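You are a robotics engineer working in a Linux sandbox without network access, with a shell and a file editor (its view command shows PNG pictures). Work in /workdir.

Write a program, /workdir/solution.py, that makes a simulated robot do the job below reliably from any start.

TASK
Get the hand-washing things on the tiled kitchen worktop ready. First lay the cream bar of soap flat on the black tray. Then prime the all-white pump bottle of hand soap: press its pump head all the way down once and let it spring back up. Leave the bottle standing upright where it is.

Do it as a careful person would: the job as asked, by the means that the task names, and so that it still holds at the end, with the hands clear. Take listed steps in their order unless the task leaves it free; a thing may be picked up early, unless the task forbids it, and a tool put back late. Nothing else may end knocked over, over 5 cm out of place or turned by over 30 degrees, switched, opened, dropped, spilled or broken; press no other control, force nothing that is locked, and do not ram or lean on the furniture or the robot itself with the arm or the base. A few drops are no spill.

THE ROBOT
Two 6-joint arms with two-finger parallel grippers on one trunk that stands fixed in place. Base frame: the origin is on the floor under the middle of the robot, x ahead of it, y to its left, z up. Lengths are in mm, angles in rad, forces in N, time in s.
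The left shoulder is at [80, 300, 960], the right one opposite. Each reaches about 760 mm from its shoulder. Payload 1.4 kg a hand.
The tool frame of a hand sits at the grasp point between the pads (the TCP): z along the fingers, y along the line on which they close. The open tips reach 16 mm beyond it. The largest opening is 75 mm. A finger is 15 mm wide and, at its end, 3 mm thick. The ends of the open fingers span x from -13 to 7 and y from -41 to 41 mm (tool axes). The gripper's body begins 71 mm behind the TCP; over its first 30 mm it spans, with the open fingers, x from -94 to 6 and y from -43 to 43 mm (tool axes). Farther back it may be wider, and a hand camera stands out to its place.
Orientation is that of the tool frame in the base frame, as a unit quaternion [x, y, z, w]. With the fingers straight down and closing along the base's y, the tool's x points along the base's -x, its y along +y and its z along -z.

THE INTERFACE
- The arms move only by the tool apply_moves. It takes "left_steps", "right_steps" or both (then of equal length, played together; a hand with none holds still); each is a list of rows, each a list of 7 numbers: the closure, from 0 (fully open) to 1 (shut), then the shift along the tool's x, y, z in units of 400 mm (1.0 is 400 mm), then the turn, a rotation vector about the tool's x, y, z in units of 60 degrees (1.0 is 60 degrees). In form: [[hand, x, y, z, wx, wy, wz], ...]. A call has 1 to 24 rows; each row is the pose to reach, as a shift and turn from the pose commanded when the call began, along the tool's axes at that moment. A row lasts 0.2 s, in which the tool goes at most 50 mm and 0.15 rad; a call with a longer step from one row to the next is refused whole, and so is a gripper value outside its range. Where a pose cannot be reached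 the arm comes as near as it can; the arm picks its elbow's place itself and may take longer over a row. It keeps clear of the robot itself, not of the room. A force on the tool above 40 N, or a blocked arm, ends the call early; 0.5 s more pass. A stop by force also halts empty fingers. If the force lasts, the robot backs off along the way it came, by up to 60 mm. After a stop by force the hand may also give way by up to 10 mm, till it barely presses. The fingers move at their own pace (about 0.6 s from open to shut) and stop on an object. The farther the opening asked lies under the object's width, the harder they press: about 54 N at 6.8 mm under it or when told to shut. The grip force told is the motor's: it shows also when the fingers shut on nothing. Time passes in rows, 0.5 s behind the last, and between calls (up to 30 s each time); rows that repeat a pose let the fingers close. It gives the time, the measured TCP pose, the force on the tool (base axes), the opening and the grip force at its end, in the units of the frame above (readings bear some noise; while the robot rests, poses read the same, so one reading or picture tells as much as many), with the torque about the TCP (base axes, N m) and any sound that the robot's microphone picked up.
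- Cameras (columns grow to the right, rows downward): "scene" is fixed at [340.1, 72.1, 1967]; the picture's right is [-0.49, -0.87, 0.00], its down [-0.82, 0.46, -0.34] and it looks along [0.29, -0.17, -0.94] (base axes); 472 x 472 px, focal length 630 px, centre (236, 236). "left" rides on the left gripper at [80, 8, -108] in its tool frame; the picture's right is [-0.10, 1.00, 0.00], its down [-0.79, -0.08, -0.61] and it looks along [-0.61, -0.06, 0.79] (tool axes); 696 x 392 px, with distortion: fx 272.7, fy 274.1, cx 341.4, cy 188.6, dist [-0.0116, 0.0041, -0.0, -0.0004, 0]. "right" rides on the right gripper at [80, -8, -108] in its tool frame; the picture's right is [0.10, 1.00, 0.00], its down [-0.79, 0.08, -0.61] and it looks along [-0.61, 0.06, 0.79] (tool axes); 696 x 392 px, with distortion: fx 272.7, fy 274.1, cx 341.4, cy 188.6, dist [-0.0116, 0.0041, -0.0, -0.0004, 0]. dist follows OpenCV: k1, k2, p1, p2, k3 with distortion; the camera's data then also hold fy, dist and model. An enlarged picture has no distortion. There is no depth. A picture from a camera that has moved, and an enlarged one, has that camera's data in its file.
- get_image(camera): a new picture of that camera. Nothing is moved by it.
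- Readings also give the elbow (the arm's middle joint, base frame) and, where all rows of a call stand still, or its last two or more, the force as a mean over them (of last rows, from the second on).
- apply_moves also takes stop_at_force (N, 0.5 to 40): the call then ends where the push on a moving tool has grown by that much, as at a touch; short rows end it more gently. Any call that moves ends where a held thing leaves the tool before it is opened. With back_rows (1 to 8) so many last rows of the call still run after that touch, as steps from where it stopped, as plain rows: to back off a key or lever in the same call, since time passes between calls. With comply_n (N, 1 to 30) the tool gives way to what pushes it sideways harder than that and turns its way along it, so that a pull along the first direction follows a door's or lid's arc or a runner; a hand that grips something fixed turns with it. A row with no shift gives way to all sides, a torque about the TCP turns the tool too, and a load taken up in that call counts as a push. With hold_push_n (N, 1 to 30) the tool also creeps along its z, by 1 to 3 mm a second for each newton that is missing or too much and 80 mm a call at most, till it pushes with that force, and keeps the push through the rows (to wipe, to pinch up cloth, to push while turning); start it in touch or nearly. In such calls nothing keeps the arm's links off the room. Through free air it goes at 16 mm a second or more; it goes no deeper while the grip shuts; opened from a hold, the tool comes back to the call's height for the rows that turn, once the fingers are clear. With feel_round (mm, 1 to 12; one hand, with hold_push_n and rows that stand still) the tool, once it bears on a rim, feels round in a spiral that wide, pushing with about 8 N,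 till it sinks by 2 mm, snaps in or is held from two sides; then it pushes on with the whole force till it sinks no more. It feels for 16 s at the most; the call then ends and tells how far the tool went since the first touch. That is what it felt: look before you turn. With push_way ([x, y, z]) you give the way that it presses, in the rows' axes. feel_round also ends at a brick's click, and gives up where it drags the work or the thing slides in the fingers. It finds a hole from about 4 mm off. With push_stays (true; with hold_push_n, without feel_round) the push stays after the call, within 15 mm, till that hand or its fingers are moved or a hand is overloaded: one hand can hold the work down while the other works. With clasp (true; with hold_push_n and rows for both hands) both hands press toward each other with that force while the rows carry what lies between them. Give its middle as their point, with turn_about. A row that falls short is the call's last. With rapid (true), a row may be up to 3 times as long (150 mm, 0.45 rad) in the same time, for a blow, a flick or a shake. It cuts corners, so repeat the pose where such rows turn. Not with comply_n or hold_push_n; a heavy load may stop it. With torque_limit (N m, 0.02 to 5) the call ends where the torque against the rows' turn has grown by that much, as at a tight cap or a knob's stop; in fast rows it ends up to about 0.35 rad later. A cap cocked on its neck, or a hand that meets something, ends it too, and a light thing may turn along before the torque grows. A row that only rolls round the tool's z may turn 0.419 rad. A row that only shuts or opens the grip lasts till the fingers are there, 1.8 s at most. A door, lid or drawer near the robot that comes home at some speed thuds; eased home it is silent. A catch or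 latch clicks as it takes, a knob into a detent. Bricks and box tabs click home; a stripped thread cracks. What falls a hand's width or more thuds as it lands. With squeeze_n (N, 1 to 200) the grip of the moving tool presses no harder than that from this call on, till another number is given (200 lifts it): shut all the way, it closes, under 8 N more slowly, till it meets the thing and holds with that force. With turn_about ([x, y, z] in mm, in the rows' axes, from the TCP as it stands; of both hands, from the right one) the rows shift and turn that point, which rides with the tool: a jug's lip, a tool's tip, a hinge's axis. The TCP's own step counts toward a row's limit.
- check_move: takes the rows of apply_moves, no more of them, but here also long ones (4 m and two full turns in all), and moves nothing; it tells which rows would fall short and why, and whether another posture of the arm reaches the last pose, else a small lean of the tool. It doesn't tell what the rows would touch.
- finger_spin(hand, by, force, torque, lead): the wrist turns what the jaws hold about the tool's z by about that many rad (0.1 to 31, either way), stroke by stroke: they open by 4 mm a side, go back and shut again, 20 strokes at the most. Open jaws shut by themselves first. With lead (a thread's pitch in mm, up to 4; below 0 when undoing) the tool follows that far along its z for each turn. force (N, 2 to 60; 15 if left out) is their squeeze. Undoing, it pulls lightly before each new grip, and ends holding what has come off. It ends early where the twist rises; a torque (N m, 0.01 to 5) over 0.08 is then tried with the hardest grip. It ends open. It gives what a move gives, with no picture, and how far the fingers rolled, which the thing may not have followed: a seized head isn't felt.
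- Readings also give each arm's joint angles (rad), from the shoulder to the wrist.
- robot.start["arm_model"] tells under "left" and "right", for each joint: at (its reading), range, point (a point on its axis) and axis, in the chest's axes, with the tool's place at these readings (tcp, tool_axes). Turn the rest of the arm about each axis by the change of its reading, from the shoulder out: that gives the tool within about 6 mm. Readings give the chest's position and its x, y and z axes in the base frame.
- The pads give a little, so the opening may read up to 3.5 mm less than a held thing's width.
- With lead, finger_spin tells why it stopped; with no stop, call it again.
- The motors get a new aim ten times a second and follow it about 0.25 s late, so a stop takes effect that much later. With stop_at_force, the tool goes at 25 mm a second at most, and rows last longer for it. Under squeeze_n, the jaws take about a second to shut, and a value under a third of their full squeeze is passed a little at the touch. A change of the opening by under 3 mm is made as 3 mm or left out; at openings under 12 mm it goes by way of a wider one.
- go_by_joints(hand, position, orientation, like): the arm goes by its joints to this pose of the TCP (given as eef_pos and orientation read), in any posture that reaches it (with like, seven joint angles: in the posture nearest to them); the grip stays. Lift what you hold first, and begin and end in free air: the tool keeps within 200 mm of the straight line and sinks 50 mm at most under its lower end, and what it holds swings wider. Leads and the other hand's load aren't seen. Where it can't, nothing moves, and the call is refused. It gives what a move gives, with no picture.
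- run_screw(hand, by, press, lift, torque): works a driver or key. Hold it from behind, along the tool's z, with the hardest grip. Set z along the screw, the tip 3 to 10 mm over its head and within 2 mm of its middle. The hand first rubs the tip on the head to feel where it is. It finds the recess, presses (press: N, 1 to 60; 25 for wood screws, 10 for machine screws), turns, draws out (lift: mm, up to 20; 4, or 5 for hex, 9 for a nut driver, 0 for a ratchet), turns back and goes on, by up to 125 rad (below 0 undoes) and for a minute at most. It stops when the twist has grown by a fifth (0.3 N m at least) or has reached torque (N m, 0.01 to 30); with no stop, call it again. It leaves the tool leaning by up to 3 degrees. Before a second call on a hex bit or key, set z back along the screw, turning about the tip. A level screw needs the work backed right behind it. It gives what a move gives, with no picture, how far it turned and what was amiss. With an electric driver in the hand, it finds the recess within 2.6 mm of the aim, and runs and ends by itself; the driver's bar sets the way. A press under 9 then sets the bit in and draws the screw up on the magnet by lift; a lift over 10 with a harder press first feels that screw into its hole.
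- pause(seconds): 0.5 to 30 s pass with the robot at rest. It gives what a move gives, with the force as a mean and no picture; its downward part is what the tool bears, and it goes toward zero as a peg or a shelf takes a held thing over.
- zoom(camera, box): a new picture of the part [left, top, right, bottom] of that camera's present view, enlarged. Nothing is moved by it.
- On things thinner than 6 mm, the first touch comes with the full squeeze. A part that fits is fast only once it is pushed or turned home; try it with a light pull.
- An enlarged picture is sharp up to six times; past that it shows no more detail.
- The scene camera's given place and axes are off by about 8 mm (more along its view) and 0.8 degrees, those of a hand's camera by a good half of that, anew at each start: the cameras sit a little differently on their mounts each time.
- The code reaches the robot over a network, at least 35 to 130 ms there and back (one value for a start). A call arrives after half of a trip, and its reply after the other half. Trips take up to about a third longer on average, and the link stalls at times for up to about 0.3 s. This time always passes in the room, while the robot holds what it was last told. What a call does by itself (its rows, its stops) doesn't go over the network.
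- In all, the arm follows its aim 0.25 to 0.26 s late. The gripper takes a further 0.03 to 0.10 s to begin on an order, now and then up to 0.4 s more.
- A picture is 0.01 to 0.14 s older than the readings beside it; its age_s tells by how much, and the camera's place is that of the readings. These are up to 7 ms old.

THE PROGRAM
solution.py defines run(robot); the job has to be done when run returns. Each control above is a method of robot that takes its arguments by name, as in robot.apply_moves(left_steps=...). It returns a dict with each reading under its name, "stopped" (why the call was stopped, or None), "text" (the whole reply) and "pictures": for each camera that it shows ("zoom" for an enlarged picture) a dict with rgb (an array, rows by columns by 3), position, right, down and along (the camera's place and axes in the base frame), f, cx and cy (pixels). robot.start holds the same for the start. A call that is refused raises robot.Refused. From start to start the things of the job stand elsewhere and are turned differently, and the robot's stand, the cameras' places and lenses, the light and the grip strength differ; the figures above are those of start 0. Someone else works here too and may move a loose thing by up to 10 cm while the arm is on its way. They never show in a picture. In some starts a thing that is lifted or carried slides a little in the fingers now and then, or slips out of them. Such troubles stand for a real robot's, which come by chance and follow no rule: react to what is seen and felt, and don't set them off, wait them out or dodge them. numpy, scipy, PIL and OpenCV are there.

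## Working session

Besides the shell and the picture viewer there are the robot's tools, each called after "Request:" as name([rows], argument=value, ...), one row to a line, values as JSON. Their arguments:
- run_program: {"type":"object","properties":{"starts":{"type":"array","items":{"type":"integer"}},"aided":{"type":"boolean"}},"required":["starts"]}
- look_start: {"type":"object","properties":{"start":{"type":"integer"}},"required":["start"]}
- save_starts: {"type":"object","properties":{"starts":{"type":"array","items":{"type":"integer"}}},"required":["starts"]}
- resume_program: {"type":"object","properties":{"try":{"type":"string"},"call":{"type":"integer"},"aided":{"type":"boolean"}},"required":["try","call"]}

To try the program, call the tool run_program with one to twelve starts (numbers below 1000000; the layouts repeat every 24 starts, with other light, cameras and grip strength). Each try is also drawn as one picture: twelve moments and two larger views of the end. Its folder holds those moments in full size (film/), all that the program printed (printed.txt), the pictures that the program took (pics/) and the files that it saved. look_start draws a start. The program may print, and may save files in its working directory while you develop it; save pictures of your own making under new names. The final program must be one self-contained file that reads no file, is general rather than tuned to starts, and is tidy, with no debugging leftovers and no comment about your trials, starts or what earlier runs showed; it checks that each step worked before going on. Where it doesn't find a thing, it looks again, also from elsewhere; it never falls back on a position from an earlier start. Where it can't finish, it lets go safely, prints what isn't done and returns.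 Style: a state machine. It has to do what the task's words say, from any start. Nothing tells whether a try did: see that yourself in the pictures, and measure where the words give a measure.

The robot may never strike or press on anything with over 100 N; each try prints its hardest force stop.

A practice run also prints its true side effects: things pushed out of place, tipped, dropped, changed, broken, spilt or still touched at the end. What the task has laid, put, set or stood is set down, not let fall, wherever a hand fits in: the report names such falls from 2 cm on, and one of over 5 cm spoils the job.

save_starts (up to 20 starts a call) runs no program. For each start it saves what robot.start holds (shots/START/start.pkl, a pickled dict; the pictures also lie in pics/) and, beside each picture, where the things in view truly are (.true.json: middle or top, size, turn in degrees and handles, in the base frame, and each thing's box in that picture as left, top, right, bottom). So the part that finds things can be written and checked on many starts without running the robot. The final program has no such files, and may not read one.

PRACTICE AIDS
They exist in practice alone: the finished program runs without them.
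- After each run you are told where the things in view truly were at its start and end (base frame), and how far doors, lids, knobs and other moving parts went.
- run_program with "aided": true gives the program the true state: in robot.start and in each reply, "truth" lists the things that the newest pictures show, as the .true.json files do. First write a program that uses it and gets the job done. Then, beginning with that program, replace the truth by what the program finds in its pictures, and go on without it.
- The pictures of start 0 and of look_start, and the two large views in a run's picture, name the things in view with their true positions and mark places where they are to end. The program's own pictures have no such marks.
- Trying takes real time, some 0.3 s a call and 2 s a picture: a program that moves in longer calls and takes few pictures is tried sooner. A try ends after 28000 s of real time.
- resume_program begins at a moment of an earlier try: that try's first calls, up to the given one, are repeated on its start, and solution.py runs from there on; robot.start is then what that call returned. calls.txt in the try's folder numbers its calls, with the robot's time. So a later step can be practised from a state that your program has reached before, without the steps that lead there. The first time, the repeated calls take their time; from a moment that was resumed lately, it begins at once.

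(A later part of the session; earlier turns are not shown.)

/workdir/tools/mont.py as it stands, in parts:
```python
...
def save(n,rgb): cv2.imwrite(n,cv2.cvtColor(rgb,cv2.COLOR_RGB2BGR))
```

Request:
run_program(starts=[19212,19213,19214,19215,19216,19217,19218,19219,19220,19221,19222,19223])

```text
start 19212: the program ran to its end; ended at 179 s after 145 calls; force stops 0; side effects: none; picture: runs/100_start19212/film.png
truly, at the start (base frame, mm): bar of soap middle [632.0, 170.0, 892.0], turned 79.0 degrees; tea tray top [685.0, -177.0, 885.0], turned 114.0 degrees; hand soap pump middle [668.0, -139.0, 1050.0], slid to -0.0 (shut 0.0, open 13.0); left burner knob middle [507.0, -430.0, 780.0], turned to -0.0 degrees (shut 0.0, open 150.0); rear burner knob middle [507.0, -430.0, 700.0], turned to 0.0 degrees (shut 0.0, open 150.0); lacquer tray middle [685.0, -177.0, 889.0], turned 114.0 degrees; hand soap bottle middle [665.0, -131.0, 957.0], turned 24.0 degrees; chopstick drawer middle [702.0, -61.0, 767.0], slid to 0.0 (shut 0.0, open 400.0); right sink cupboard door middle [523.0, 448.0, 505.0], turned to 0.0 degrees (shut 0.0, open 100.0); fish grill drawer middle [602.0, -655.0, 704.0], slid to 0.0 (shut 0.0, open 320.0)
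truly, at the end (base frame, mm): bar of soap middle [684.0, -229.0, 897.0], turned 36.0 degrees; tea tray top [685.0, -177.0, 885.0], turned 114.0 degrees; hand soap pump middle [669.0, -139.0, 1050.0], slid to -0.0 (shut 0.0, open 13.0); left burner knob middle [507.0, -430.0, 780.0], turned to -0.0 degrees (shut 0.0, open 150.0); rear burner knob middle [507.0, -430.0, 700.0], turned to 0.0 degrees (shut 0.0, open 150.0); hand soap bottle middle [665.0, -131.0, 957.0], turned 24.0 degrees; lacquer tray middle [685.0, -177.0, 889.0], turned 114.0 degrees
truly, parts that move: hand soap pump slides from 0 (shut) to 13 (open) mm: -0 at the start, -0 to 1.4 on the way, -0 at the end; left burner knob turns from 0 (shut) to 150 (open) degrees: -0 at the start, -0 to -0 on the way, -0 at the end; rear burner knob turns from 0 (shut) to 150 (open) degrees: 0 at the start, 0 to 0 on the way, 0 at the end; chopstick drawer slides from 0 (shut) to 400 (open) mm: 0 at the start, 0 to 0 on the way, 0 at the end; right sink cupboard door turns from 0 (shut) to 100 (open) degrees: 0 at the start, 0 to 0 on the way, 0 at the end; fish grill drawer slides from 0 (shut) to 320 (open) mm: 0 at the start, 0 to 0 on the way, 0 at the end

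start 19213: the program ran to its end; ended at 206 s after 168 calls; force stops 0; side effects: none; picture: runs/100_start19213/film.png
truly, at the start (base frame, mm): bar of soap middle [658.0, 71.0, 892.0], turned 37.0 degrees; tea tray top [687.0, -121.0, 885.0], turned -180.0 degrees; hand soap pump middle [645.0, -121.0, 1050.0], slid to -0.0 (shut 0.0, open 13.0); left burner knob middle [507.0, -430.0, 780.0], turned to 0.0 degrees (shut 0.0, open 150.0); rear burner knob middle [507.0, -430.0, 700.0], turned to -0.0 degrees (shut 0.0, open 150.0); hand soap bottle middle [637.0, -121.0, 957.0], turned 90.0 degrees; lacquer tray middle [687.0, -121.0, 889.0], turned -180.0 degrees; chopstick drawer middle [702.0, -61.0, 767.0], slid to 0.0 (shut 0.0, open 400.0); right sink cupboard door middle [523.0, 448.0, 505.0], turned to 0.0 degrees (shut 0.0, open 100.0); fish grill drawer middle [602.0, -655.0, 704.0], slid to 0.0 (shut 0.0, open 320.0)
truly, at the end (base frame, mm): bar of soap middle [603.0, -61.0, 897.0], turned 4.0 degrees; tea tray top [687.0, -121.0, 885.0], turned -180.0 degrees; hand soap pump middle [645.0, -121.0, 1050.0], slid to -0.0 (shut 0.0, open 13.0); left burner knob middle [507.0, -430.0, 780.0], turned to 0.0 degrees (shut 0.0, open 150.0); rear burner knob middle [507.0, -430.0, 700.0], turned to -0.0 degrees (shut 0.0, open 150.0); hand soap bottle middle [637.0, -121.0, 957.0], turned 90.0 degrees; lacquer tray middle [687.0, -121.0, 889.0], turned -180.0 degrees
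truly, parts that move: hand soap pump slides from 0 (shut) to 13 (open) mm: -0 at the start, -0 to 1.8 on the way, -0 at the end; left burner knob turns from 0 (shut) to 150 (open) degrees: 0 at the start, 0 to 0 on the way, 0 at the end; rear burner knob turns from 0 (shut) to 150 (open) degrees: -0 at the start, -0 to -0 on the way, -0 at the end; chopstick drawer slides from 0 (shut) to 400 (open) mm: 0 at the start, 0 to 0 on the way, 0 at the end; right sink cupboard door turns from 0 (shut) to 100 (open) degrees: 0 at the start, 0 to 0 on the way, 0 at the end; fish grill drawer slides from 0 (shut) to 320 (open) mm: 0 at the start, 0 to 0 on the way, 0 at the end
drag: the soap has been moved

start 19214: the program ran to its end; ended at 407 s after 265 calls; force stops 0; side effects: none; picture: runs/100_start19214/film.png
truly, at the start (base frame, mm): bar of soap middle [765.0, 109.0, 892.0], turned -111.0 degrees; tea tray top [699.0, -100.0, 885.0], turned -10.0 degrees; hand soap pump middle [740.0, -107.0, 1050.0], slid to -0.0 (shut 0.0, open 13.0); left burner knob middle [507.0, -430.0, 780.0], turned to 0.0 degrees (shut 0.0, open 150.0); rear burner knob middle [507.0, -430.0, 700.0], turned to -0.0 degrees (shut 0.0, open 150.0); lacquer tray middle [699.0, -100.0, 889.0], turned -10.0 degrees; chopstick drawer middle [702.0, -61.0, 767.0], slid to 0.0 (shut 0.0, open 400.0); hand soap bottle middle [748.0, -108.0, 957.0], turned -100.0 degrees; right sink cupboard door middle [523.0, 448.0, 505.0], turned to 0.0 degrees (shut 0.0, open 100.0); fish grill drawer middle [602.0, -655.0, 704.0], slid to 0.0 (shut 0.0, open 320.0)
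truly, at the end (base frame, mm): bar of soap middle [634.0, -40.0, 897.0], turned 166.0 degrees; tea tray top [699.0, -100.0, 885.0], turned -10.0 degrees; hand soap pump middle [740.0, -107.0, 1050.0], slid to -0.0 (shut 0.0, open 13.0); left burner knob middle [507.0, -430.0, 780.0], turned to 0.0 degrees (shut 0.0, open 150.0); rear burner knob middle [507.0, -430.0, 700.0], turned to -0.0 degrees (shut 0.0, open 150.0); lacquer tray middle [699.0, -100.0, 889.0], turned -10.0 degrees
truly, parts that move: hand soap pump slides from 0 (shut) to 13 (open) mm: -0 at the start, -0 to 2.2 on the way, -0 at the end; left burner knob turns from 0 (shut) to 150 (open) degrees: 0 at the start, 0 to 0 on the way, 0 at the end; rear burner knob turns from 0 (shut) to 150 (open) degrees: -0 at the start, -0 to -0 on the way, -0 at the end; chopstick drawer slides from 0 (shut) to 400 (open) mm: 0 at the start, 0 to 0 on the way, 0 at the end; right sink cupboard door turns from 0 (shut) to 100 (open) degrees: 0 at the start, 0 to 0 on the way, 0 at the end; fish grill drawer slides from 0 (shut) to 320 (open) mm: 0 at the start, 0 to 0 on the way, 0 at the end
drag: the soap has been moved
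drag: the finger has slipped off the soap

start 19215: the program ran to its end; ended at 193 s after 175 calls; force stops 0; side effects: none; picture: runs/100_start19215/film.png
truly, at the start (base frame, mm): bar of soap middle [587.0, 75.0, 892.0], turned 114.0 degrees; tea tray top [742.0, -166.0, 885.0], turned 110.0 degrees; hand soap pump middle [728.0, -127.0, 1050.0], slid to -0.0 (shut 0.0, open 13.0); left burner knob middle [507.0, -480.0, 780.0], turned to 0.0 degrees (shut 0.0, open 150.0); rear burner knob middle [507.0, -480.0, 700.0], turned to -0.0 degrees (shut 0.0, open 150.0); lacquer tray middle [742.0, -166.0, 889.0], turned 110.0 degrees; chopstick drawer middle [702.0, -111.0, 767.0], slid to 0.0 (shut 0.0, open 400.0); hand soap bottle middle [725.0, -119.0, 957.0], turned 20.0 degrees; right sink cupboard door middle [523.0, 398.0, 505.0], turned to 0.0 degrees (shut 0.0, open 100.0)
truly, at the end (base frame, mm): bar of soap middle [733.0, -219.0, 897.0], turned -164.0 degrees; tea tray top [742.0, -166.0, 885.0], turned 110.0 degrees; hand soap pump middle [728.0, -127.0, 1050.0], slid to -0.0 (shut 0.0, open 13.0); left burner knob middle [507.0, -480.0, 780.0], turned to 0.0 degrees (shut 0.0, open 150.0); rear burner knob middle [507.0, -480.0, 700.0], turned to -0.0 degrees (shut 0.0, open 150.0); hand soap bottle middle [725.0, -119.0, 957.0], turned 20.0 degrees; lacquer tray middle [742.0, -166.0, 889.0], turned 110.0 degrees
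truly, parts that move: hand soap pump slides from 0 (shut) to 13 (open) mm: -0 at the start, -0 to 1.6 on the way, -0 at the end; left burner knob turns from 0 (shut) to 150 (open) degrees: 0 at the start, 0 to 0 on the way, 0 at the end; rear burner knob turns from 0 (shut) to 150 (open) degrees: -0 at the start, -0 to -0 on the way, -0 at the end; chopstick drawer slides from 0 (shut) to 400 (open) mm: 0 at the start, 0 to 0 on the way, 0 at the end; right sink cupboard door turns from 0 (shut) to 100 (open) degrees: 0 at the start, 0 to 0 on the way, 0 at the end
carry: the soap has slid in the fingers
carry: the right arm stopped in row 10 (right hand): the held thing left the tool; the commanded pose is now the measured one

start 19216: the program ran to its end; ended at 218 s after 180 calls; force stops 0; side effects: none; picture: runs/100_start19216/film.png
truly, at the start (base frame, mm): bar of soap middle [623.0, 64.0, 892.0], turned 139.0 degrees; tea tray top [739.0, -241.0, 885.0], turned 87.0 degrees; hand soap pump middle [741.0, -199.0, 1050.0], slid to -0.0 (shut 0.0, open 13.0); left burner knob middle [507.0, -430.0, 780.0], turned to -0.0 degrees (shut 0.0, open 150.0); rear burner knob middle [507.0, -430.0, 700.0], turned to 0.0 degrees (shut 0.0, open 150.0); lacquer tray middle [739.0, -241.0, 889.0], turned 87.0 degrees; hand soap bottle middle [742.0, -191.0, 957.0], turned -3.0 degrees; chopstick drawer middle [702.0, -61.0, 767.0], slid to 0.0 (shut 0.0, open 400.0); right sink cupboard door middle [523.0, 448.0, 505.0], turned to 0.0 degrees (shut 0.0, open 100.0); fish grill drawer middle [602.0, -655.0, 704.0], slid to 0.0 (shut 0.0, open 320.0)
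truly, at the end (base frame, mm): bar of soap middle [708.0, -278.0, 897.0], turned -178.0 degrees; tea tray top [739.0, -241.0, 885.0], turned 87.0 degrees; hand soap pump middle [741.0, -199.0, 1050.0], slid to -0.0 (shut 0.0, open 13.0); left burner knob middle [507.0, -430.0, 780.0], turned to -0.0 degrees (shut 0.0, open 150.0); rear burner knob middle [507.0, -430.0, 700.0], turned to 0.0 degrees (shut 0.0, open 150.0); lacquer tray middle [739.0, -241.0, 889.0], turned 87.0 degrees; hand soap bottle middle [742.0, -191.0, 957.0], turned -3.0 degrees
truly, parts that move: hand soap pump slides from 0 (shut) to 13 (open) mm: -0 at the start, -0 to 1.5 on the way, -0 at the end; left burner knob turns from 0 (shut) to 150 (open) degrees: -0 at the start, -0 to -0 on the way, -0 at the end; rear burner knob turns from 0 (shut) to 150 (open) degrees: 0 at the start, 0 to 0 on the way, 0 at the end; chopstick drawer slides from 0 (shut) to 400 (open) mm: 0 at the start, 0 to 0 on the way, 0 at the end; right sink cupboard door turns from 0 (shut) to 100 (open) degrees: 0 at the start, 0 to 0 on the way, 0 at the end; fish grill drawer slides from 0 (shut) to 320 (open) mm: 0 at the start, 0 to 0 on the way, 0 at the end
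pick: the right hand does not hold the soap
carry: the right arm stopped in row 12 (right hand): the held thing left the tool; the commanded pose is now the measured one

start 19217: the program ran to its end; ended at 187 s after 148 calls; force stops 0; side effects: none; picture: runs/100_start19217/film.png
truly, at the start (base frame, mm): bar of soap middle [576.0, 88.0, 892.0], turned 91.0 degrees; tea tray top [783.0, -122.0, 885.0], turned -117.0 degrees; hand soap pump middle [764.0, -159.0, 1050.0], slid to -0.0 (shut 0.0, open 13.0); left burner knob middle [507.0, -480.0, 780.0], turned to 0.0 degrees (shut 0.0, open 150.0); rear burner knob middle [507.0, -480.0, 700.0], turned to 0.0 degrees (shut 0.0, open 150.0); chopstick drawer middle [702.0, -111.0, 767.0], slid to 0.0 (shut 0.0, open 400.0); hand soap bottle middle [760.0, -166.0, 957.0], turned 153.0 degrees; right sink cupboard door middle [523.0, 398.0, 505.0], turned to 0.0 degrees (shut 0.0, open 100.0); lacquer tray middle [783.0, -122.0, 889.0], turned -117.0 degrees
truly, at the end (base frame, mm): bar of soap middle [701.0, -194.0, 897.0], turned -29.0 degrees; tea tray top [783.0, -122.0, 885.0], turned -117.0 degrees; hand soap pump middle [764.0, -159.0, 1050.0], slid to -0.0 (shut 0.0, open 13.0); left burner knob middle [507.0, -480.0, 780.0], turned to 0.0 degrees (shut 0.0, open 150.0); rear burner knob middle [507.0, -480.0, 700.0], turned to 0.0 degrees (shut 0.0, open 150.0); hand soap bottle middle [760.0, -166.0, 957.0], turned 152.0 degrees
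truly, parts that move: hand soap pump slides from 0 (shut) to 13 (open) mm: -0 at the start, -0 to 1.3 on the way, -0 at the end; left burner knob turns from 0 (shut) to 150 (open) degrees: 0 at the start, 0 to 0 on the way, 0 at the end; rear burner knob turns from 0 (shut) to 150 (open) degrees: 0 at the start, 0 to 0 on the way, 0 at the end; chopstick drawer slides from 0 (shut) to 400 (open) mm: 0 at the start, 0 to 0 on the way, 0 at the end; right sink cupboard door turns from 0 (shut) to 100 (open) degrees: 0 at the start, 0 to 0 on the way, 0 at the end
pick: the soap has been moved

start 19218: the program ran to its end; ended at 227 s after 197 calls; force stops 0; side effects: none; picture: runs/100_start19218/film.png
truly, at the start (base frame, mm): bar of soap middle [627.0, -74.0, 892.0], turned -48.0 degrees; tea tray top [653.0, -277.0, 886.0], turned -177.0 degrees; hand soap pump middle [612.0, -279.0, 1051.0], slid to -0.0 (shut 0.0, open 13.0); left burner knob middle [507.0, -430.0, 780.0], turned to -0.0 degrees (shut 0.0, open 150.0); hand soap bottle middle [603.0, -280.0, 958.0], turned 93.0 degrees; rear burner knob middle [507.0, -430.0, 700.0], turned to 0.0 degrees (shut 0.0, open 150.0); lacquer tray middle [653.0, -277.0, 890.0], turned -177.0 degrees; chopstick drawer middle [702.0, -61.0, 767.0], slid to 0.0 (shut 0.0, open 400.0); right sink cupboard door middle [523.0, 448.0, 505.0], turned to 0.0 degrees (shut 0.0, open 100.0); fish grill drawer middle [602.0, -655.0, 704.0], slid to 0.0 (shut 0.0, open 320.0)
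truly, at the end (base frame, mm): bar of soap middle [562.0, -228.0, 898.0], turned 9.0 degrees; tea tray top [653.0, -277.0, 886.0], turned -177.0 degrees; hand soap pump middle [612.0, -279.0, 1051.0], slid to -0.0 (shut 0.0, open 13.0); hand soap bottle middle [603.0, -280.0, 958.0], turned 93.0 degrees; left burner knob middle [507.0, -430.0, 780.0], turned to -0.0 degrees (shut 0.0, open 150.0); lacquer tray middle [653.0, -277.0, 890.0], turned -177.0 degrees; rear burner knob middle [507.0, -430.0, 700.0], turned to 0.0 degrees (shut 0.0, open 150.0)
truly, parts that move: hand soap pump slides from 0 (shut) to 13 (open) mm: -0 at the start, -0 to 1.6 on the way, -0 at the end; left burner knob turns from 0 (shut) to 150 (open) degrees: -0 at the start, -0 to -0 on the way, -0 at the end; rear burner knob turns from 0 (shut) to 150 (open) degrees: 0 at the start, 0 to 0 on the way, 0 at the end; chopstick drawer slides from 0 (shut) to 400 (open) mm: 0 at the start, 0 to 0 on the way, 0 at the end; right sink cupboard door turns from 0 (shut) to 100 (open) degrees: 0 at the start, 0 to 0 on the way, 0 at the end; fish grill drawer slides from 0 (shut) to 320 (open) mm: 0 at the start, 0 to 0 on the way, 0 at the end

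start 19219: the program ran to its end; ended at 136 s after 131 calls; force stops 0; side effects: none; picture: runs/100_start19219/film.png
truly, at the start (base frame, mm): bar of soap middle [681.0, 184.0, 894.0], turned -147.0 degrees; tea tray top [659.0, -89.0, 886.0], turned 153.0 degrees; hand soap pump middle [622.0, -70.0, 1051.0], slid to -0.0 (shut 0.0, open 13.0); left burner knob middle [507.0, -430.0, 780.0], turned to 0.0 degrees (shut 0.0, open 150.0); rear burner knob middle [507.0, -430.0, 700.0], turned to -0.0 degrees (shut 0.0, open 150.0); hand soap bottle middle [615.0, -67.0, 958.0], turned 63.0 degrees; lacquer tray middle [659.0, -89.0, 890.0], turned 153.0 degrees; chopstick drawer middle [702.0, -61.0, 767.0], slid to 0.0 (shut 0.0, open 400.0); right sink cupboard door middle [523.0, 448.0, 505.0], turned to 0.0 degrees (shut 0.0, open 100.0); fish grill drawer middle [602.0, -655.0, 704.0], slid to 0.0 (shut 0.0, open 320.0)
truly, at the end (base frame, mm): bar of soap middle [605.0, 3.0, 898.0], turned 167.0 degrees; tea tray top [659.0, -89.0, 886.0], turned 153.0 degrees; hand soap pump middle [622.0, -70.0, 1051.0], slid to -0.0 (shut 0.0, open 13.0); left burner knob middle [507.0, -430.0, 780.0], turned to 0.0 degrees (shut 0.0, open 150.0); rear burner knob middle [507.0, -430.0, 700.0], turned to -0.0 degrees (shut 0.0, open 150.0); hand soap bottle middle [615.0, -67.0, 958.0], turned 63.0 degrees; lacquer tray middle [659.0, -89.0, 890.0], turned 153.0 degrees
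truly, parts that move: hand soap pump slides from 0 (shut) to 13 (open) mm: -0 at the start, -0 to 2 on the way, -0 at the end; left burner knob turns from 0 (shut) to 150 (open) degrees: 0 at the start, 0 to 0 on the way, 0 at the end; rear burner knob turns from 0 (shut) to 150 (open) degrees: -0 at the start, -0 to -0 on the way, -0 at the end; chopstick drawer slides from 0 (shut) to 400 (open) mm: 0 at the start, 0 to 0 on the way, 0 at the end; right sink cupboard door turns from 0 (shut) to 100 (open) degrees: 0 at the start, 0 to 0 on the way, 0 at the end; fish grill drawer slides from 0 (shut) to 320 (open) mm: 0 at the start, 0 to 0 on the way, 0 at the end

start 19220: the program ran to its end; ended at 197 s after 147 calls; force stops 0; side effects: none; picture: runs/100_start19220/film.png
truly, at the start (base frame, mm): bar of soap middle [691.0, 161.0, 892.0], turned 72.0 degrees; tea tray top [709.0, -28.0, 885.0], turned 12.0 degrees; hand soap pump middle [750.0, -19.0, 1050.0], slid to -0.0 (shut 0.0, open 13.0); left burner knob middle [507.0, -430.0, 780.0], turned to 0.0 degrees (shut 0.0, open 150.0); rear burner knob middle [507.0, -430.0, 700.0], turned to 0.0 degrees (shut 0.0, open 150.0); chopstick drawer middle [702.0, -61.0, 767.0], slid to 0.0 (shut 0.0, open 400.0); lacquer tray middle [709.0, -28.0, 889.0], turned 12.0 degrees; right sink cupboard door middle [523.0, 448.0, 505.0], turned to 0.0 degrees (shut 0.0, open 100.0); fish grill drawer middle [602.0, -655.0, 704.0], slid to 0.0 (shut 0.0, open 320.0)
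truly, at the end (base frame, mm): bar of soap middle [628.0, 5.0, 897.0], turned 10.0 degrees; tea tray top [709.0, -28.0, 885.0], turned 12.0 degrees; hand soap pump middle [750.0, -19.0, 1050.0], slid to -0.0 (shut 0.0, open 13.0); left burner knob middle [507.0, -430.0, 780.0], turned to 0.0 degrees (shut 0.0, open 150.0); rear burner knob middle [507.0, -430.0, 700.0], turned to 0.0 degrees (shut 0.0, open 150.0)
truly, parts that move: hand soap pump slides from 0 (shut) to 13 (open) mm: -0 at the start, -0 to 1.7 on the way, -0 at the end; left burner knob turns from 0 (shut) to 150 (open) degrees: 0 at the start, 0 to 0 on the way, 0 at the end; rear burner knob turns from 0 (shut) to 150 (open) degrees: 0 at the start, 0 to 0 on the way, 0 at the end; chopstick drawer slides from 0 (shut) to 400 (open) mm: 0 at the start, 0 to 0 on the way, 0 at the end; right sink cupboard door turns from 0 (shut) to 100 (open) degrees: 0 at the start, 0 to 0 on the way, 0 at the end; fish grill drawer slides from 0 (shut) to 320 (open) mm: 0 at the start, 0 to 0 on the way, 0 at the end
drag: the finger has slipped off the soap

start 19221: the program ran to its end; ended at 191 s after 165 calls; force stops 0; side effects: none; picture: runs/100_start19221/film.png
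truly, at the start (base frame, mm): bar of soap middle [626.0, 120.0, 892.0], turned -63.0 degrees; tea tray top [633.0, -220.0, 886.0], turned -155.0 degrees; hand soap pump middle [596.0, -238.0, 1051.0], slid to -0.0 (shut 0.0, open 13.0); left burner knob middle [507.0, -430.0, 780.0], turned to 0.0 degrees (shut 0.0, open 150.0); hand soap bottle middle [588.0, -241.0, 958.0], turned 115.0 degrees; lacquer tray middle [633.0, -220.0, 890.0], turned -155.0 degrees; rear burner knob middle [507.0, -430.0, 700.0], turned to -0.0 degrees (shut 0.0, open 150.0); chopstick drawer middle [702.0, -61.0, 767.0], slid to 0.0 (shut 0.0, open 400.0); right sink cupboard door middle [523.0, 448.0, 505.0], turned to 0.0 degrees (shut 0.0, open 100.0); fish grill drawer middle [602.0, -655.0, 704.0], slid to 0.0 (shut 0.0, open 320.0)
truly, at the end (base frame, mm): bar of soap middle [682.0, -159.0, 897.0], turned -29.0 degrees; tea tray top [633.0, -220.0, 886.0], turned -155.0 degrees; hand soap pump middle [596.0, -238.0, 1051.0], slid to -0.0 (shut 0.0, open 13.0); hand soap bottle middle [588.0, -241.0, 958.0], turned 115.0 degrees; left burner knob middle [507.0, -430.0, 780.0], turned to 0.0 degrees (shut 0.0, open 150.0); lacquer tray middle [633.0, -220.0, 890.0], turned -155.0 degrees; rear burner knob middle [507.0, -430.0, 700.0], turned to -0.0 degrees (shut 0.0, open 150.0)
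truly, parts that move: hand soap pump slides from 0 (shut) to 13 (open) mm: -0 at the start, -0 to 2 on the way, -0 at the end; left burner knob turns from 0 (shut) to 150 (open) degrees: 0 at the start, 0 to 0 on the way, 0 at the end; rear burner knob turns from 0 (shut) to 150 (open) degrees: -0 at the start, -0 to -0 on the way, -0 at the end; chopstick drawer slides from 0 (shut) to 400 (open) mm: 0 at the start, 0 to 0 on the way, 0 at the end; right sink cupboard door turns from 0 (shut) to 100 (open) degrees: 0 at the start, 0 to 0 on the way, 0 at the end; fish grill drawer slides from 0 (shut) to 320 (open) mm: 0 at the start, 0 to 0 on the way, 0 at the end

start 19222: the program ran to its end; ended at 225 s after 182 calls; force stops 0; side effects: none; picture: runs/100_start19222/film.png
truly, at the start (base frame, mm): bar of soap middle [688.0, 101.0, 892.0], turned -12.0 degrees; tea tray top [794.0, -136.0, 885.0], turned -77.0 degrees; hand soap pump middle [804.0, -177.0, 1050.0], slid to -0.0 (shut 0.0, open 13.0); left burner knob middle [507.0, -480.0, 780.0], turned to 0.0 degrees (shut 0.0, open 150.0); rear burner knob middle [507.0, -480.0, 700.0], turned to -0.0 degrees (shut 0.0, open 150.0); chopstick drawer middle [702.0, -111.0, 767.0], slid to 0.0 (shut 0.0, open 400.0); right sink cupboard door middle [523.0, 398.0, 505.0], turned to 0.0 degrees (shut 0.0, open 100.0); lacquer tray middle [794.0, -136.0, 889.0], turned -77.0 degrees; hand soap bottle middle [806.0, -185.0, 957.0], turned -166.0 degrees
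truly, at the end (base frame, mm): bar of soap middle [743.0, -104.0, 897.0], turned 16.0 degrees; tea tray top [794.0, -136.0, 885.0], turned -77.0 degrees; hand soap pump middle [804.0, -177.0, 1050.0], slid to -0.0 (shut 0.0, open 13.0); left burner knob middle [507.0, -480.0, 780.0], turned to 0.0 degrees (shut 0.0, open 150.0); rear burner knob middle [507.0, -480.0, 700.0], turned to -0.0 degrees (shut 0.0, open 150.0)
truly, parts that move: hand soap pump slides from 0 (shut) to 13 (open) mm: -0 at the start, -0 to 1.6 on the way, -0 at the end; left burner knob turns from 0 (shut) to 150 (open) degrees: 0 at the start, 0 to 0 on the way, 0 at the end; rear burner knob turns from 0 (shut) to 150 (open) degrees: -0 at the start, -0 to -0 on the way, -0 at the end; chopstick drawer slides from 0 (shut) to 400 (open) mm: 0 at the start, 0 to 0 on the way, 0 at the end; right sink cupboard door turns from 0 (shut) to 100 (open) degrees: 0 at the start, 0 to 0 on the way, 0 at the end; kitchen tap lever turns from 0 (shut) to 60 (open) degrees: 0 at the start, 0 to 0 on the way, 0 at the end
pick: the soap has been moved

start 19223: the program ran to its end; ended at 177 s after 142 calls; force stops 0; side effects: none; picture: runs/100_start19223/film.png
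truly, at the start (base frame, mm): bar of soap middle [635.0, 108.0, 892.0], turned -119.0 degrees; tea tray top [670.0, -145.0, 886.0], turned 8.0 degrees; hand soap pump middle [712.0, -139.0, 1051.0], slid to -0.0 (shut 0.0, open 13.0); left burner knob middle [507.0, -430.0, 780.0], turned to 0.0 degrees (shut 0.0, open 150.0); rear burner knob middle [507.0, -430.0, 700.0], turned to 0.0 degrees (shut 0.0, open 150.0); lacquer tray middle [670.0, -145.0, 890.0], turned 8.0 degrees; hand soap bottle middle [720.0, -138.0, 957.0], turned -82.0 degrees; chopstick drawer middle [702.0, -61.0, 767.0], slid to 0.0 (shut 0.0, open 400.0); right sink cupboard door middle [523.0, 448.0, 505.0], turned to 0.0 degrees (shut 0.0, open 100.0); fish grill drawer middle [602.0, -655.0, 704.0], slid to 0.0 (shut 0.0, open 320.0)
truly, at the end (base frame, mm): bar of soap middle [602.0, -109.0, 898.0], turned -168.0 degrees; tea tray top [670.0, -145.0, 886.0], turned 8.0 degrees; hand soap pump middle [712.0, -139.0, 1051.0], slid to -0.0 (shut 0.0, open 13.0); left burner knob middle [507.0, -430.0, 780.0], turned to 0.0 degrees (shut 0.0, open 150.0); rear burner knob middle [507.0, -430.0, 700.0], turned to 0.0 degrees (shut 0.0, open 150.0); lacquer tray middle [670.0, -145.0, 890.0], turned 8.0 degrees; hand soap bottle middle [720.0, -138.0, 957.0], turned -82.0 degrees
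truly, parts that move: hand soap pump slides from 0 (shut) to 13 (open) mm: -0 at the start, -0 to 1 on the way, -0 at the end; left burner knob turns from 0 (shut) to 150 (open) degrees: 0 at the start, 0 to 0 on the way, 0 at the end; rear burner knob turns from 0 (shut) to 150 (open) degrees: 0 at the start, 0 to 0 on the way, 0 at the end; chopstick drawer slides from 0 (shut) to 400 (open) mm: 0 at the start, 0 to 0 on the way, 0 at the end; right sink cupboard door turns from 0 (shut) to 100 (open) degrees: 0 at the start, 0 to 0 on the way, 0 at the end; fish grill drawer slides from 0 (shut) to 320 (open) mm: 0 at the start, 0 to 0 on the way, 0 at the end
```

```bash
cd /workdir && python3 - <<'E'
import glob
from PIL import Image,ImageDraw
def files(d): return sorted(glob.glob(d+'/pics/*.png'),key=lambda f:int(f.split('/')[-1].split('_')[0]))
def tile(f,label,n):
    a=Image.open(f).convert('RGB').resize((n,n),Image.LANCZOS); ImageDraw.Draw(a).text((4,4),label,fill=(255,0,0)); return a
im=Image.new('RGB',(1600,1200))
for i,d in enumerate(sorted(glob.glob('runs/100_*'))):
    fs=files(d); k=max(i for i,f in enumerate(fs) if 'scene' in f)
    im.paste(tile(fs[k+1],d.split('start')[1],400),((i%4)*400,(i//4)*400))
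im.save('view/end100.png')
D=['runs/099_start16805','runs/100_start19215','runs/100_start19216','runs/099_start16809']
rows=[[f for f in files(d) if 'scene' in f][3:] for d in D]; print([len(r) for r in rows])
im=Image.new('RGB',(1620,270*5))
for j,(d,r) in enumerate(zip(D,rows)):
    for i,f in enumerate(r[:12]): im.paste(tile(f,d[-5:]+' '+f.split('/')[-1][:3],270),((i%6)*270,(j+i//6)*270))
im.save('view/seq.png')
E
cat runs/099_*/printed.txt runs/100_*/printed.txt | sed 's/in row [0-9]* //; s/\(left\|right\) \(arm\|hand\)/\2/g' | sort | uniq -c
```

```text
[4, 5, 6, 8]
      3 carry: the arm stopped (hand): the held thing left the tool; the commanded pose is now the measured one
      1 carry: the soap has slid in the fingers
      7 drag: the finger has slipped off the soap
      2 drag: the soap has been moved
      1 pick: the hand does not hold the soap
      4 pick: the soap has been moved
```

View /workdir/view/end100.png

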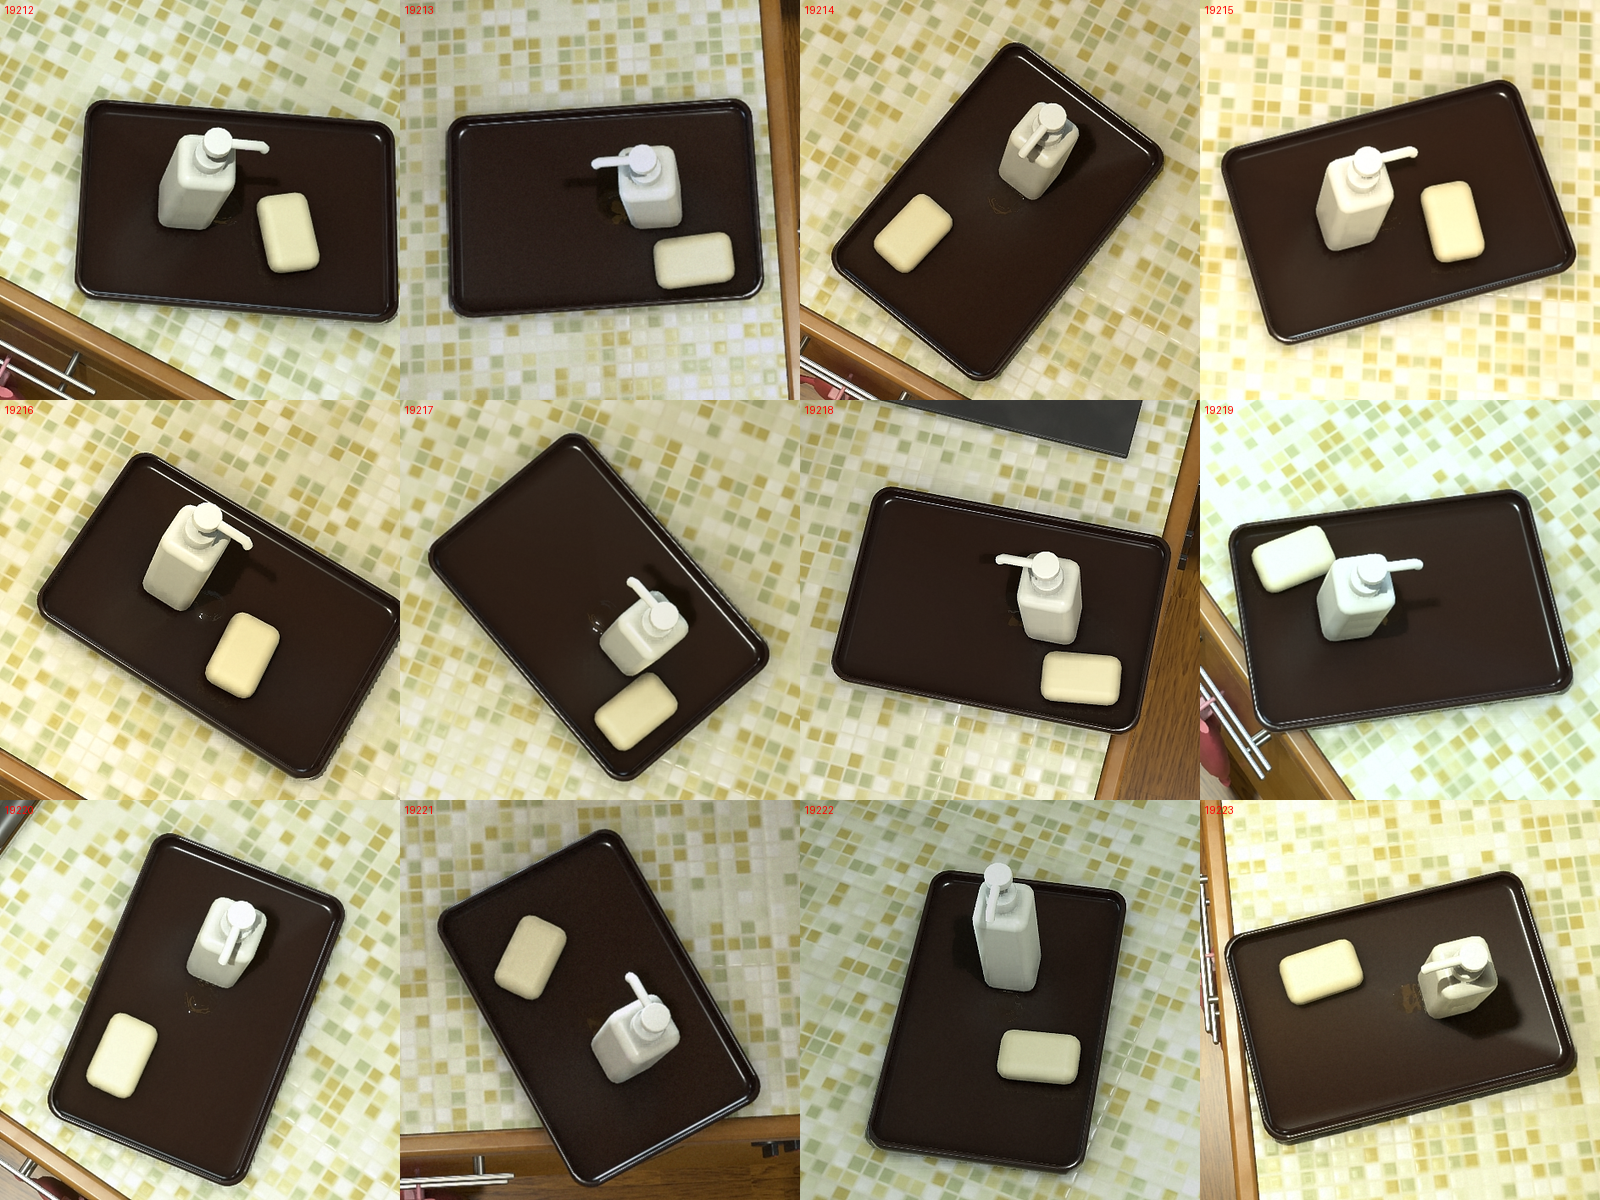

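View /workdir/view/seq.png

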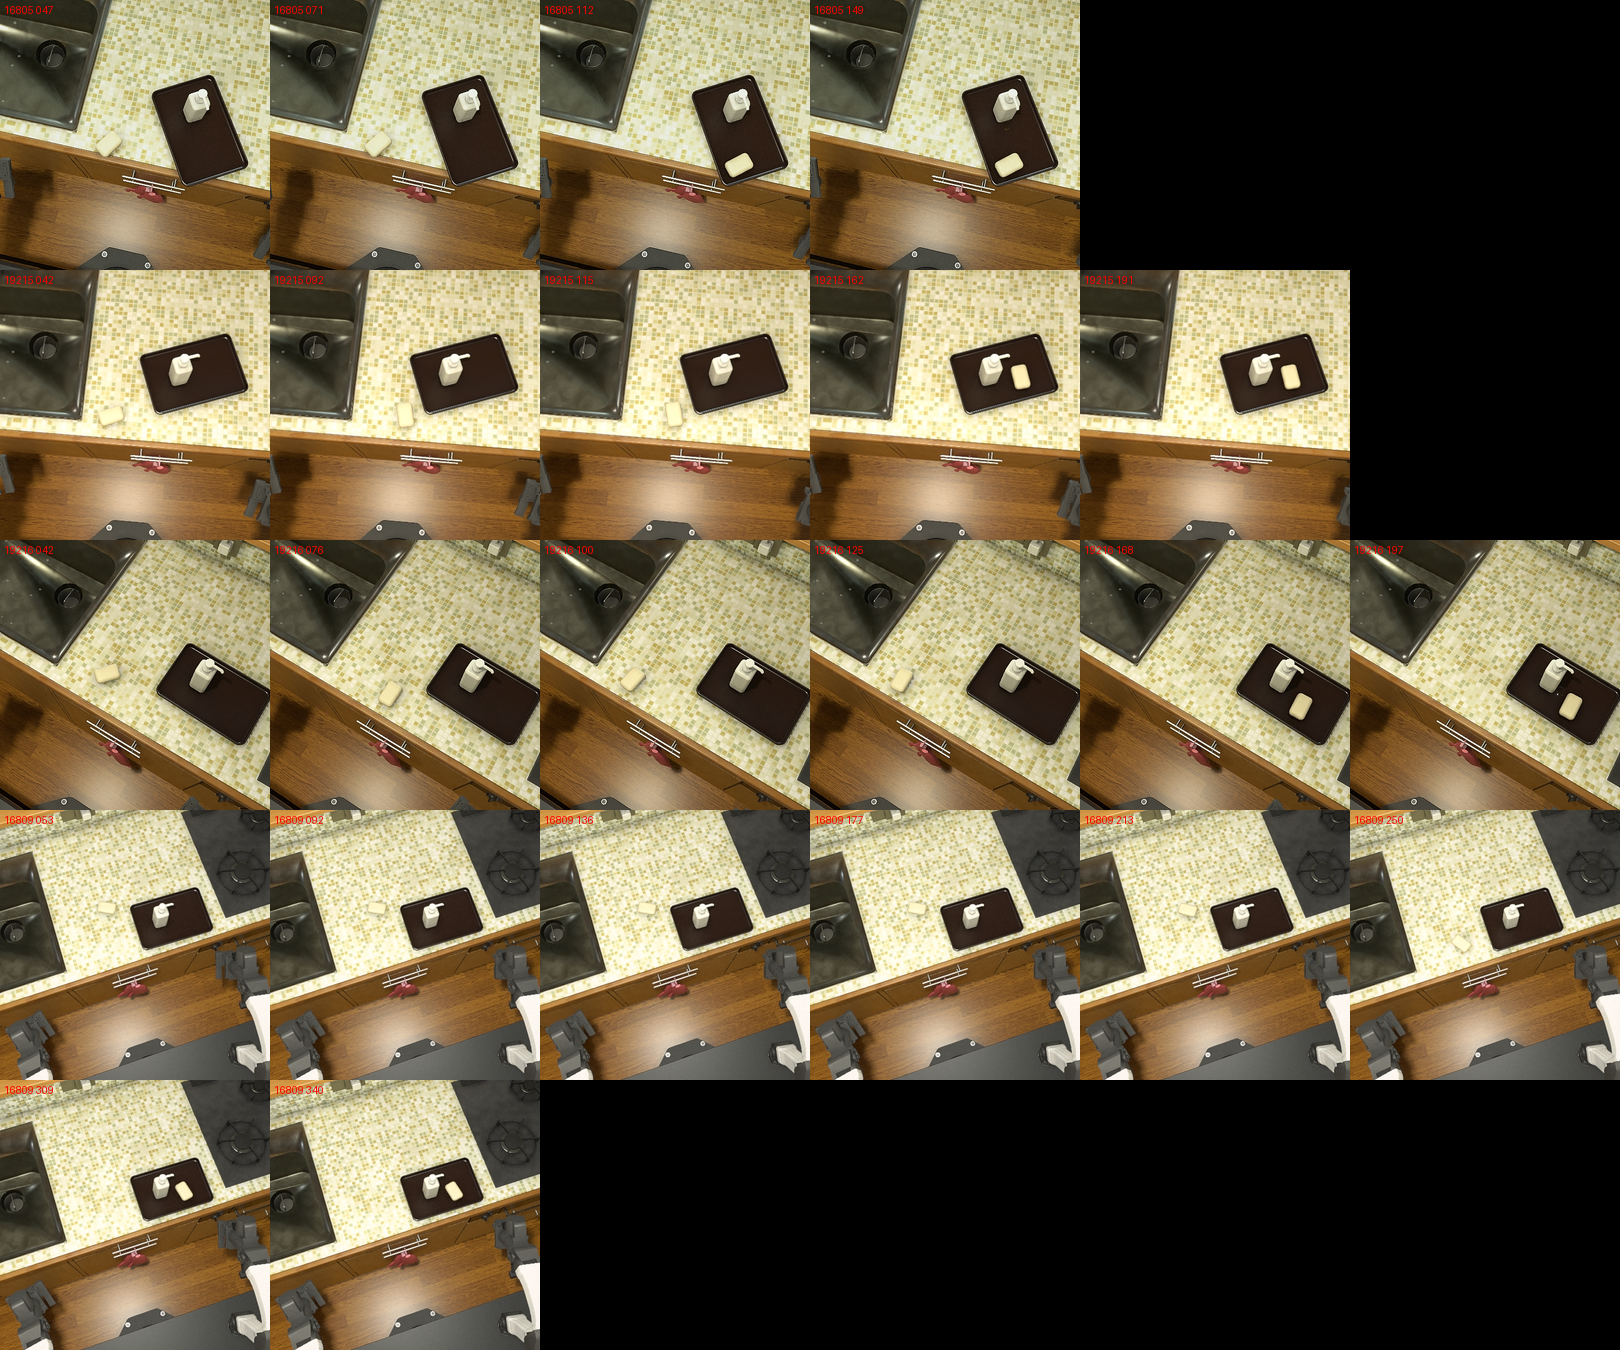

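```bash
cd /workdir && md5sum solution.py solution_v6.py && wc -l solution.py && python3 -m py_compile solution.py && echo compiles && echo "--- imports" && grep -nE '^\s*(import|from) ' solution.py && echo "--- file access / practice aids" && (grep -nE 'open\(|np\.load|np\.save|imread|imwrite|pickle|truth|\.json' solution.py || echo none) && echo "--- run" && grep -n '^def run' solution.py
```

```text
8bfba330925eda0d6cb30927dd702e31  solution.py
8bfba330925eda0d6cb30927dd702e31  solution_v6.py
1867 solution.py
compiles
--- imports
6:import copy
7:import itertools
8:from dataclasses import dataclass, replace
10:import cv2
11:import numpy as np
12:from scipy.optimize import least_squares, minimize
13:from scipy.spatial.transform import Rotation
--- file access / practice aids
none
--- run
1866:def run(robot):
```

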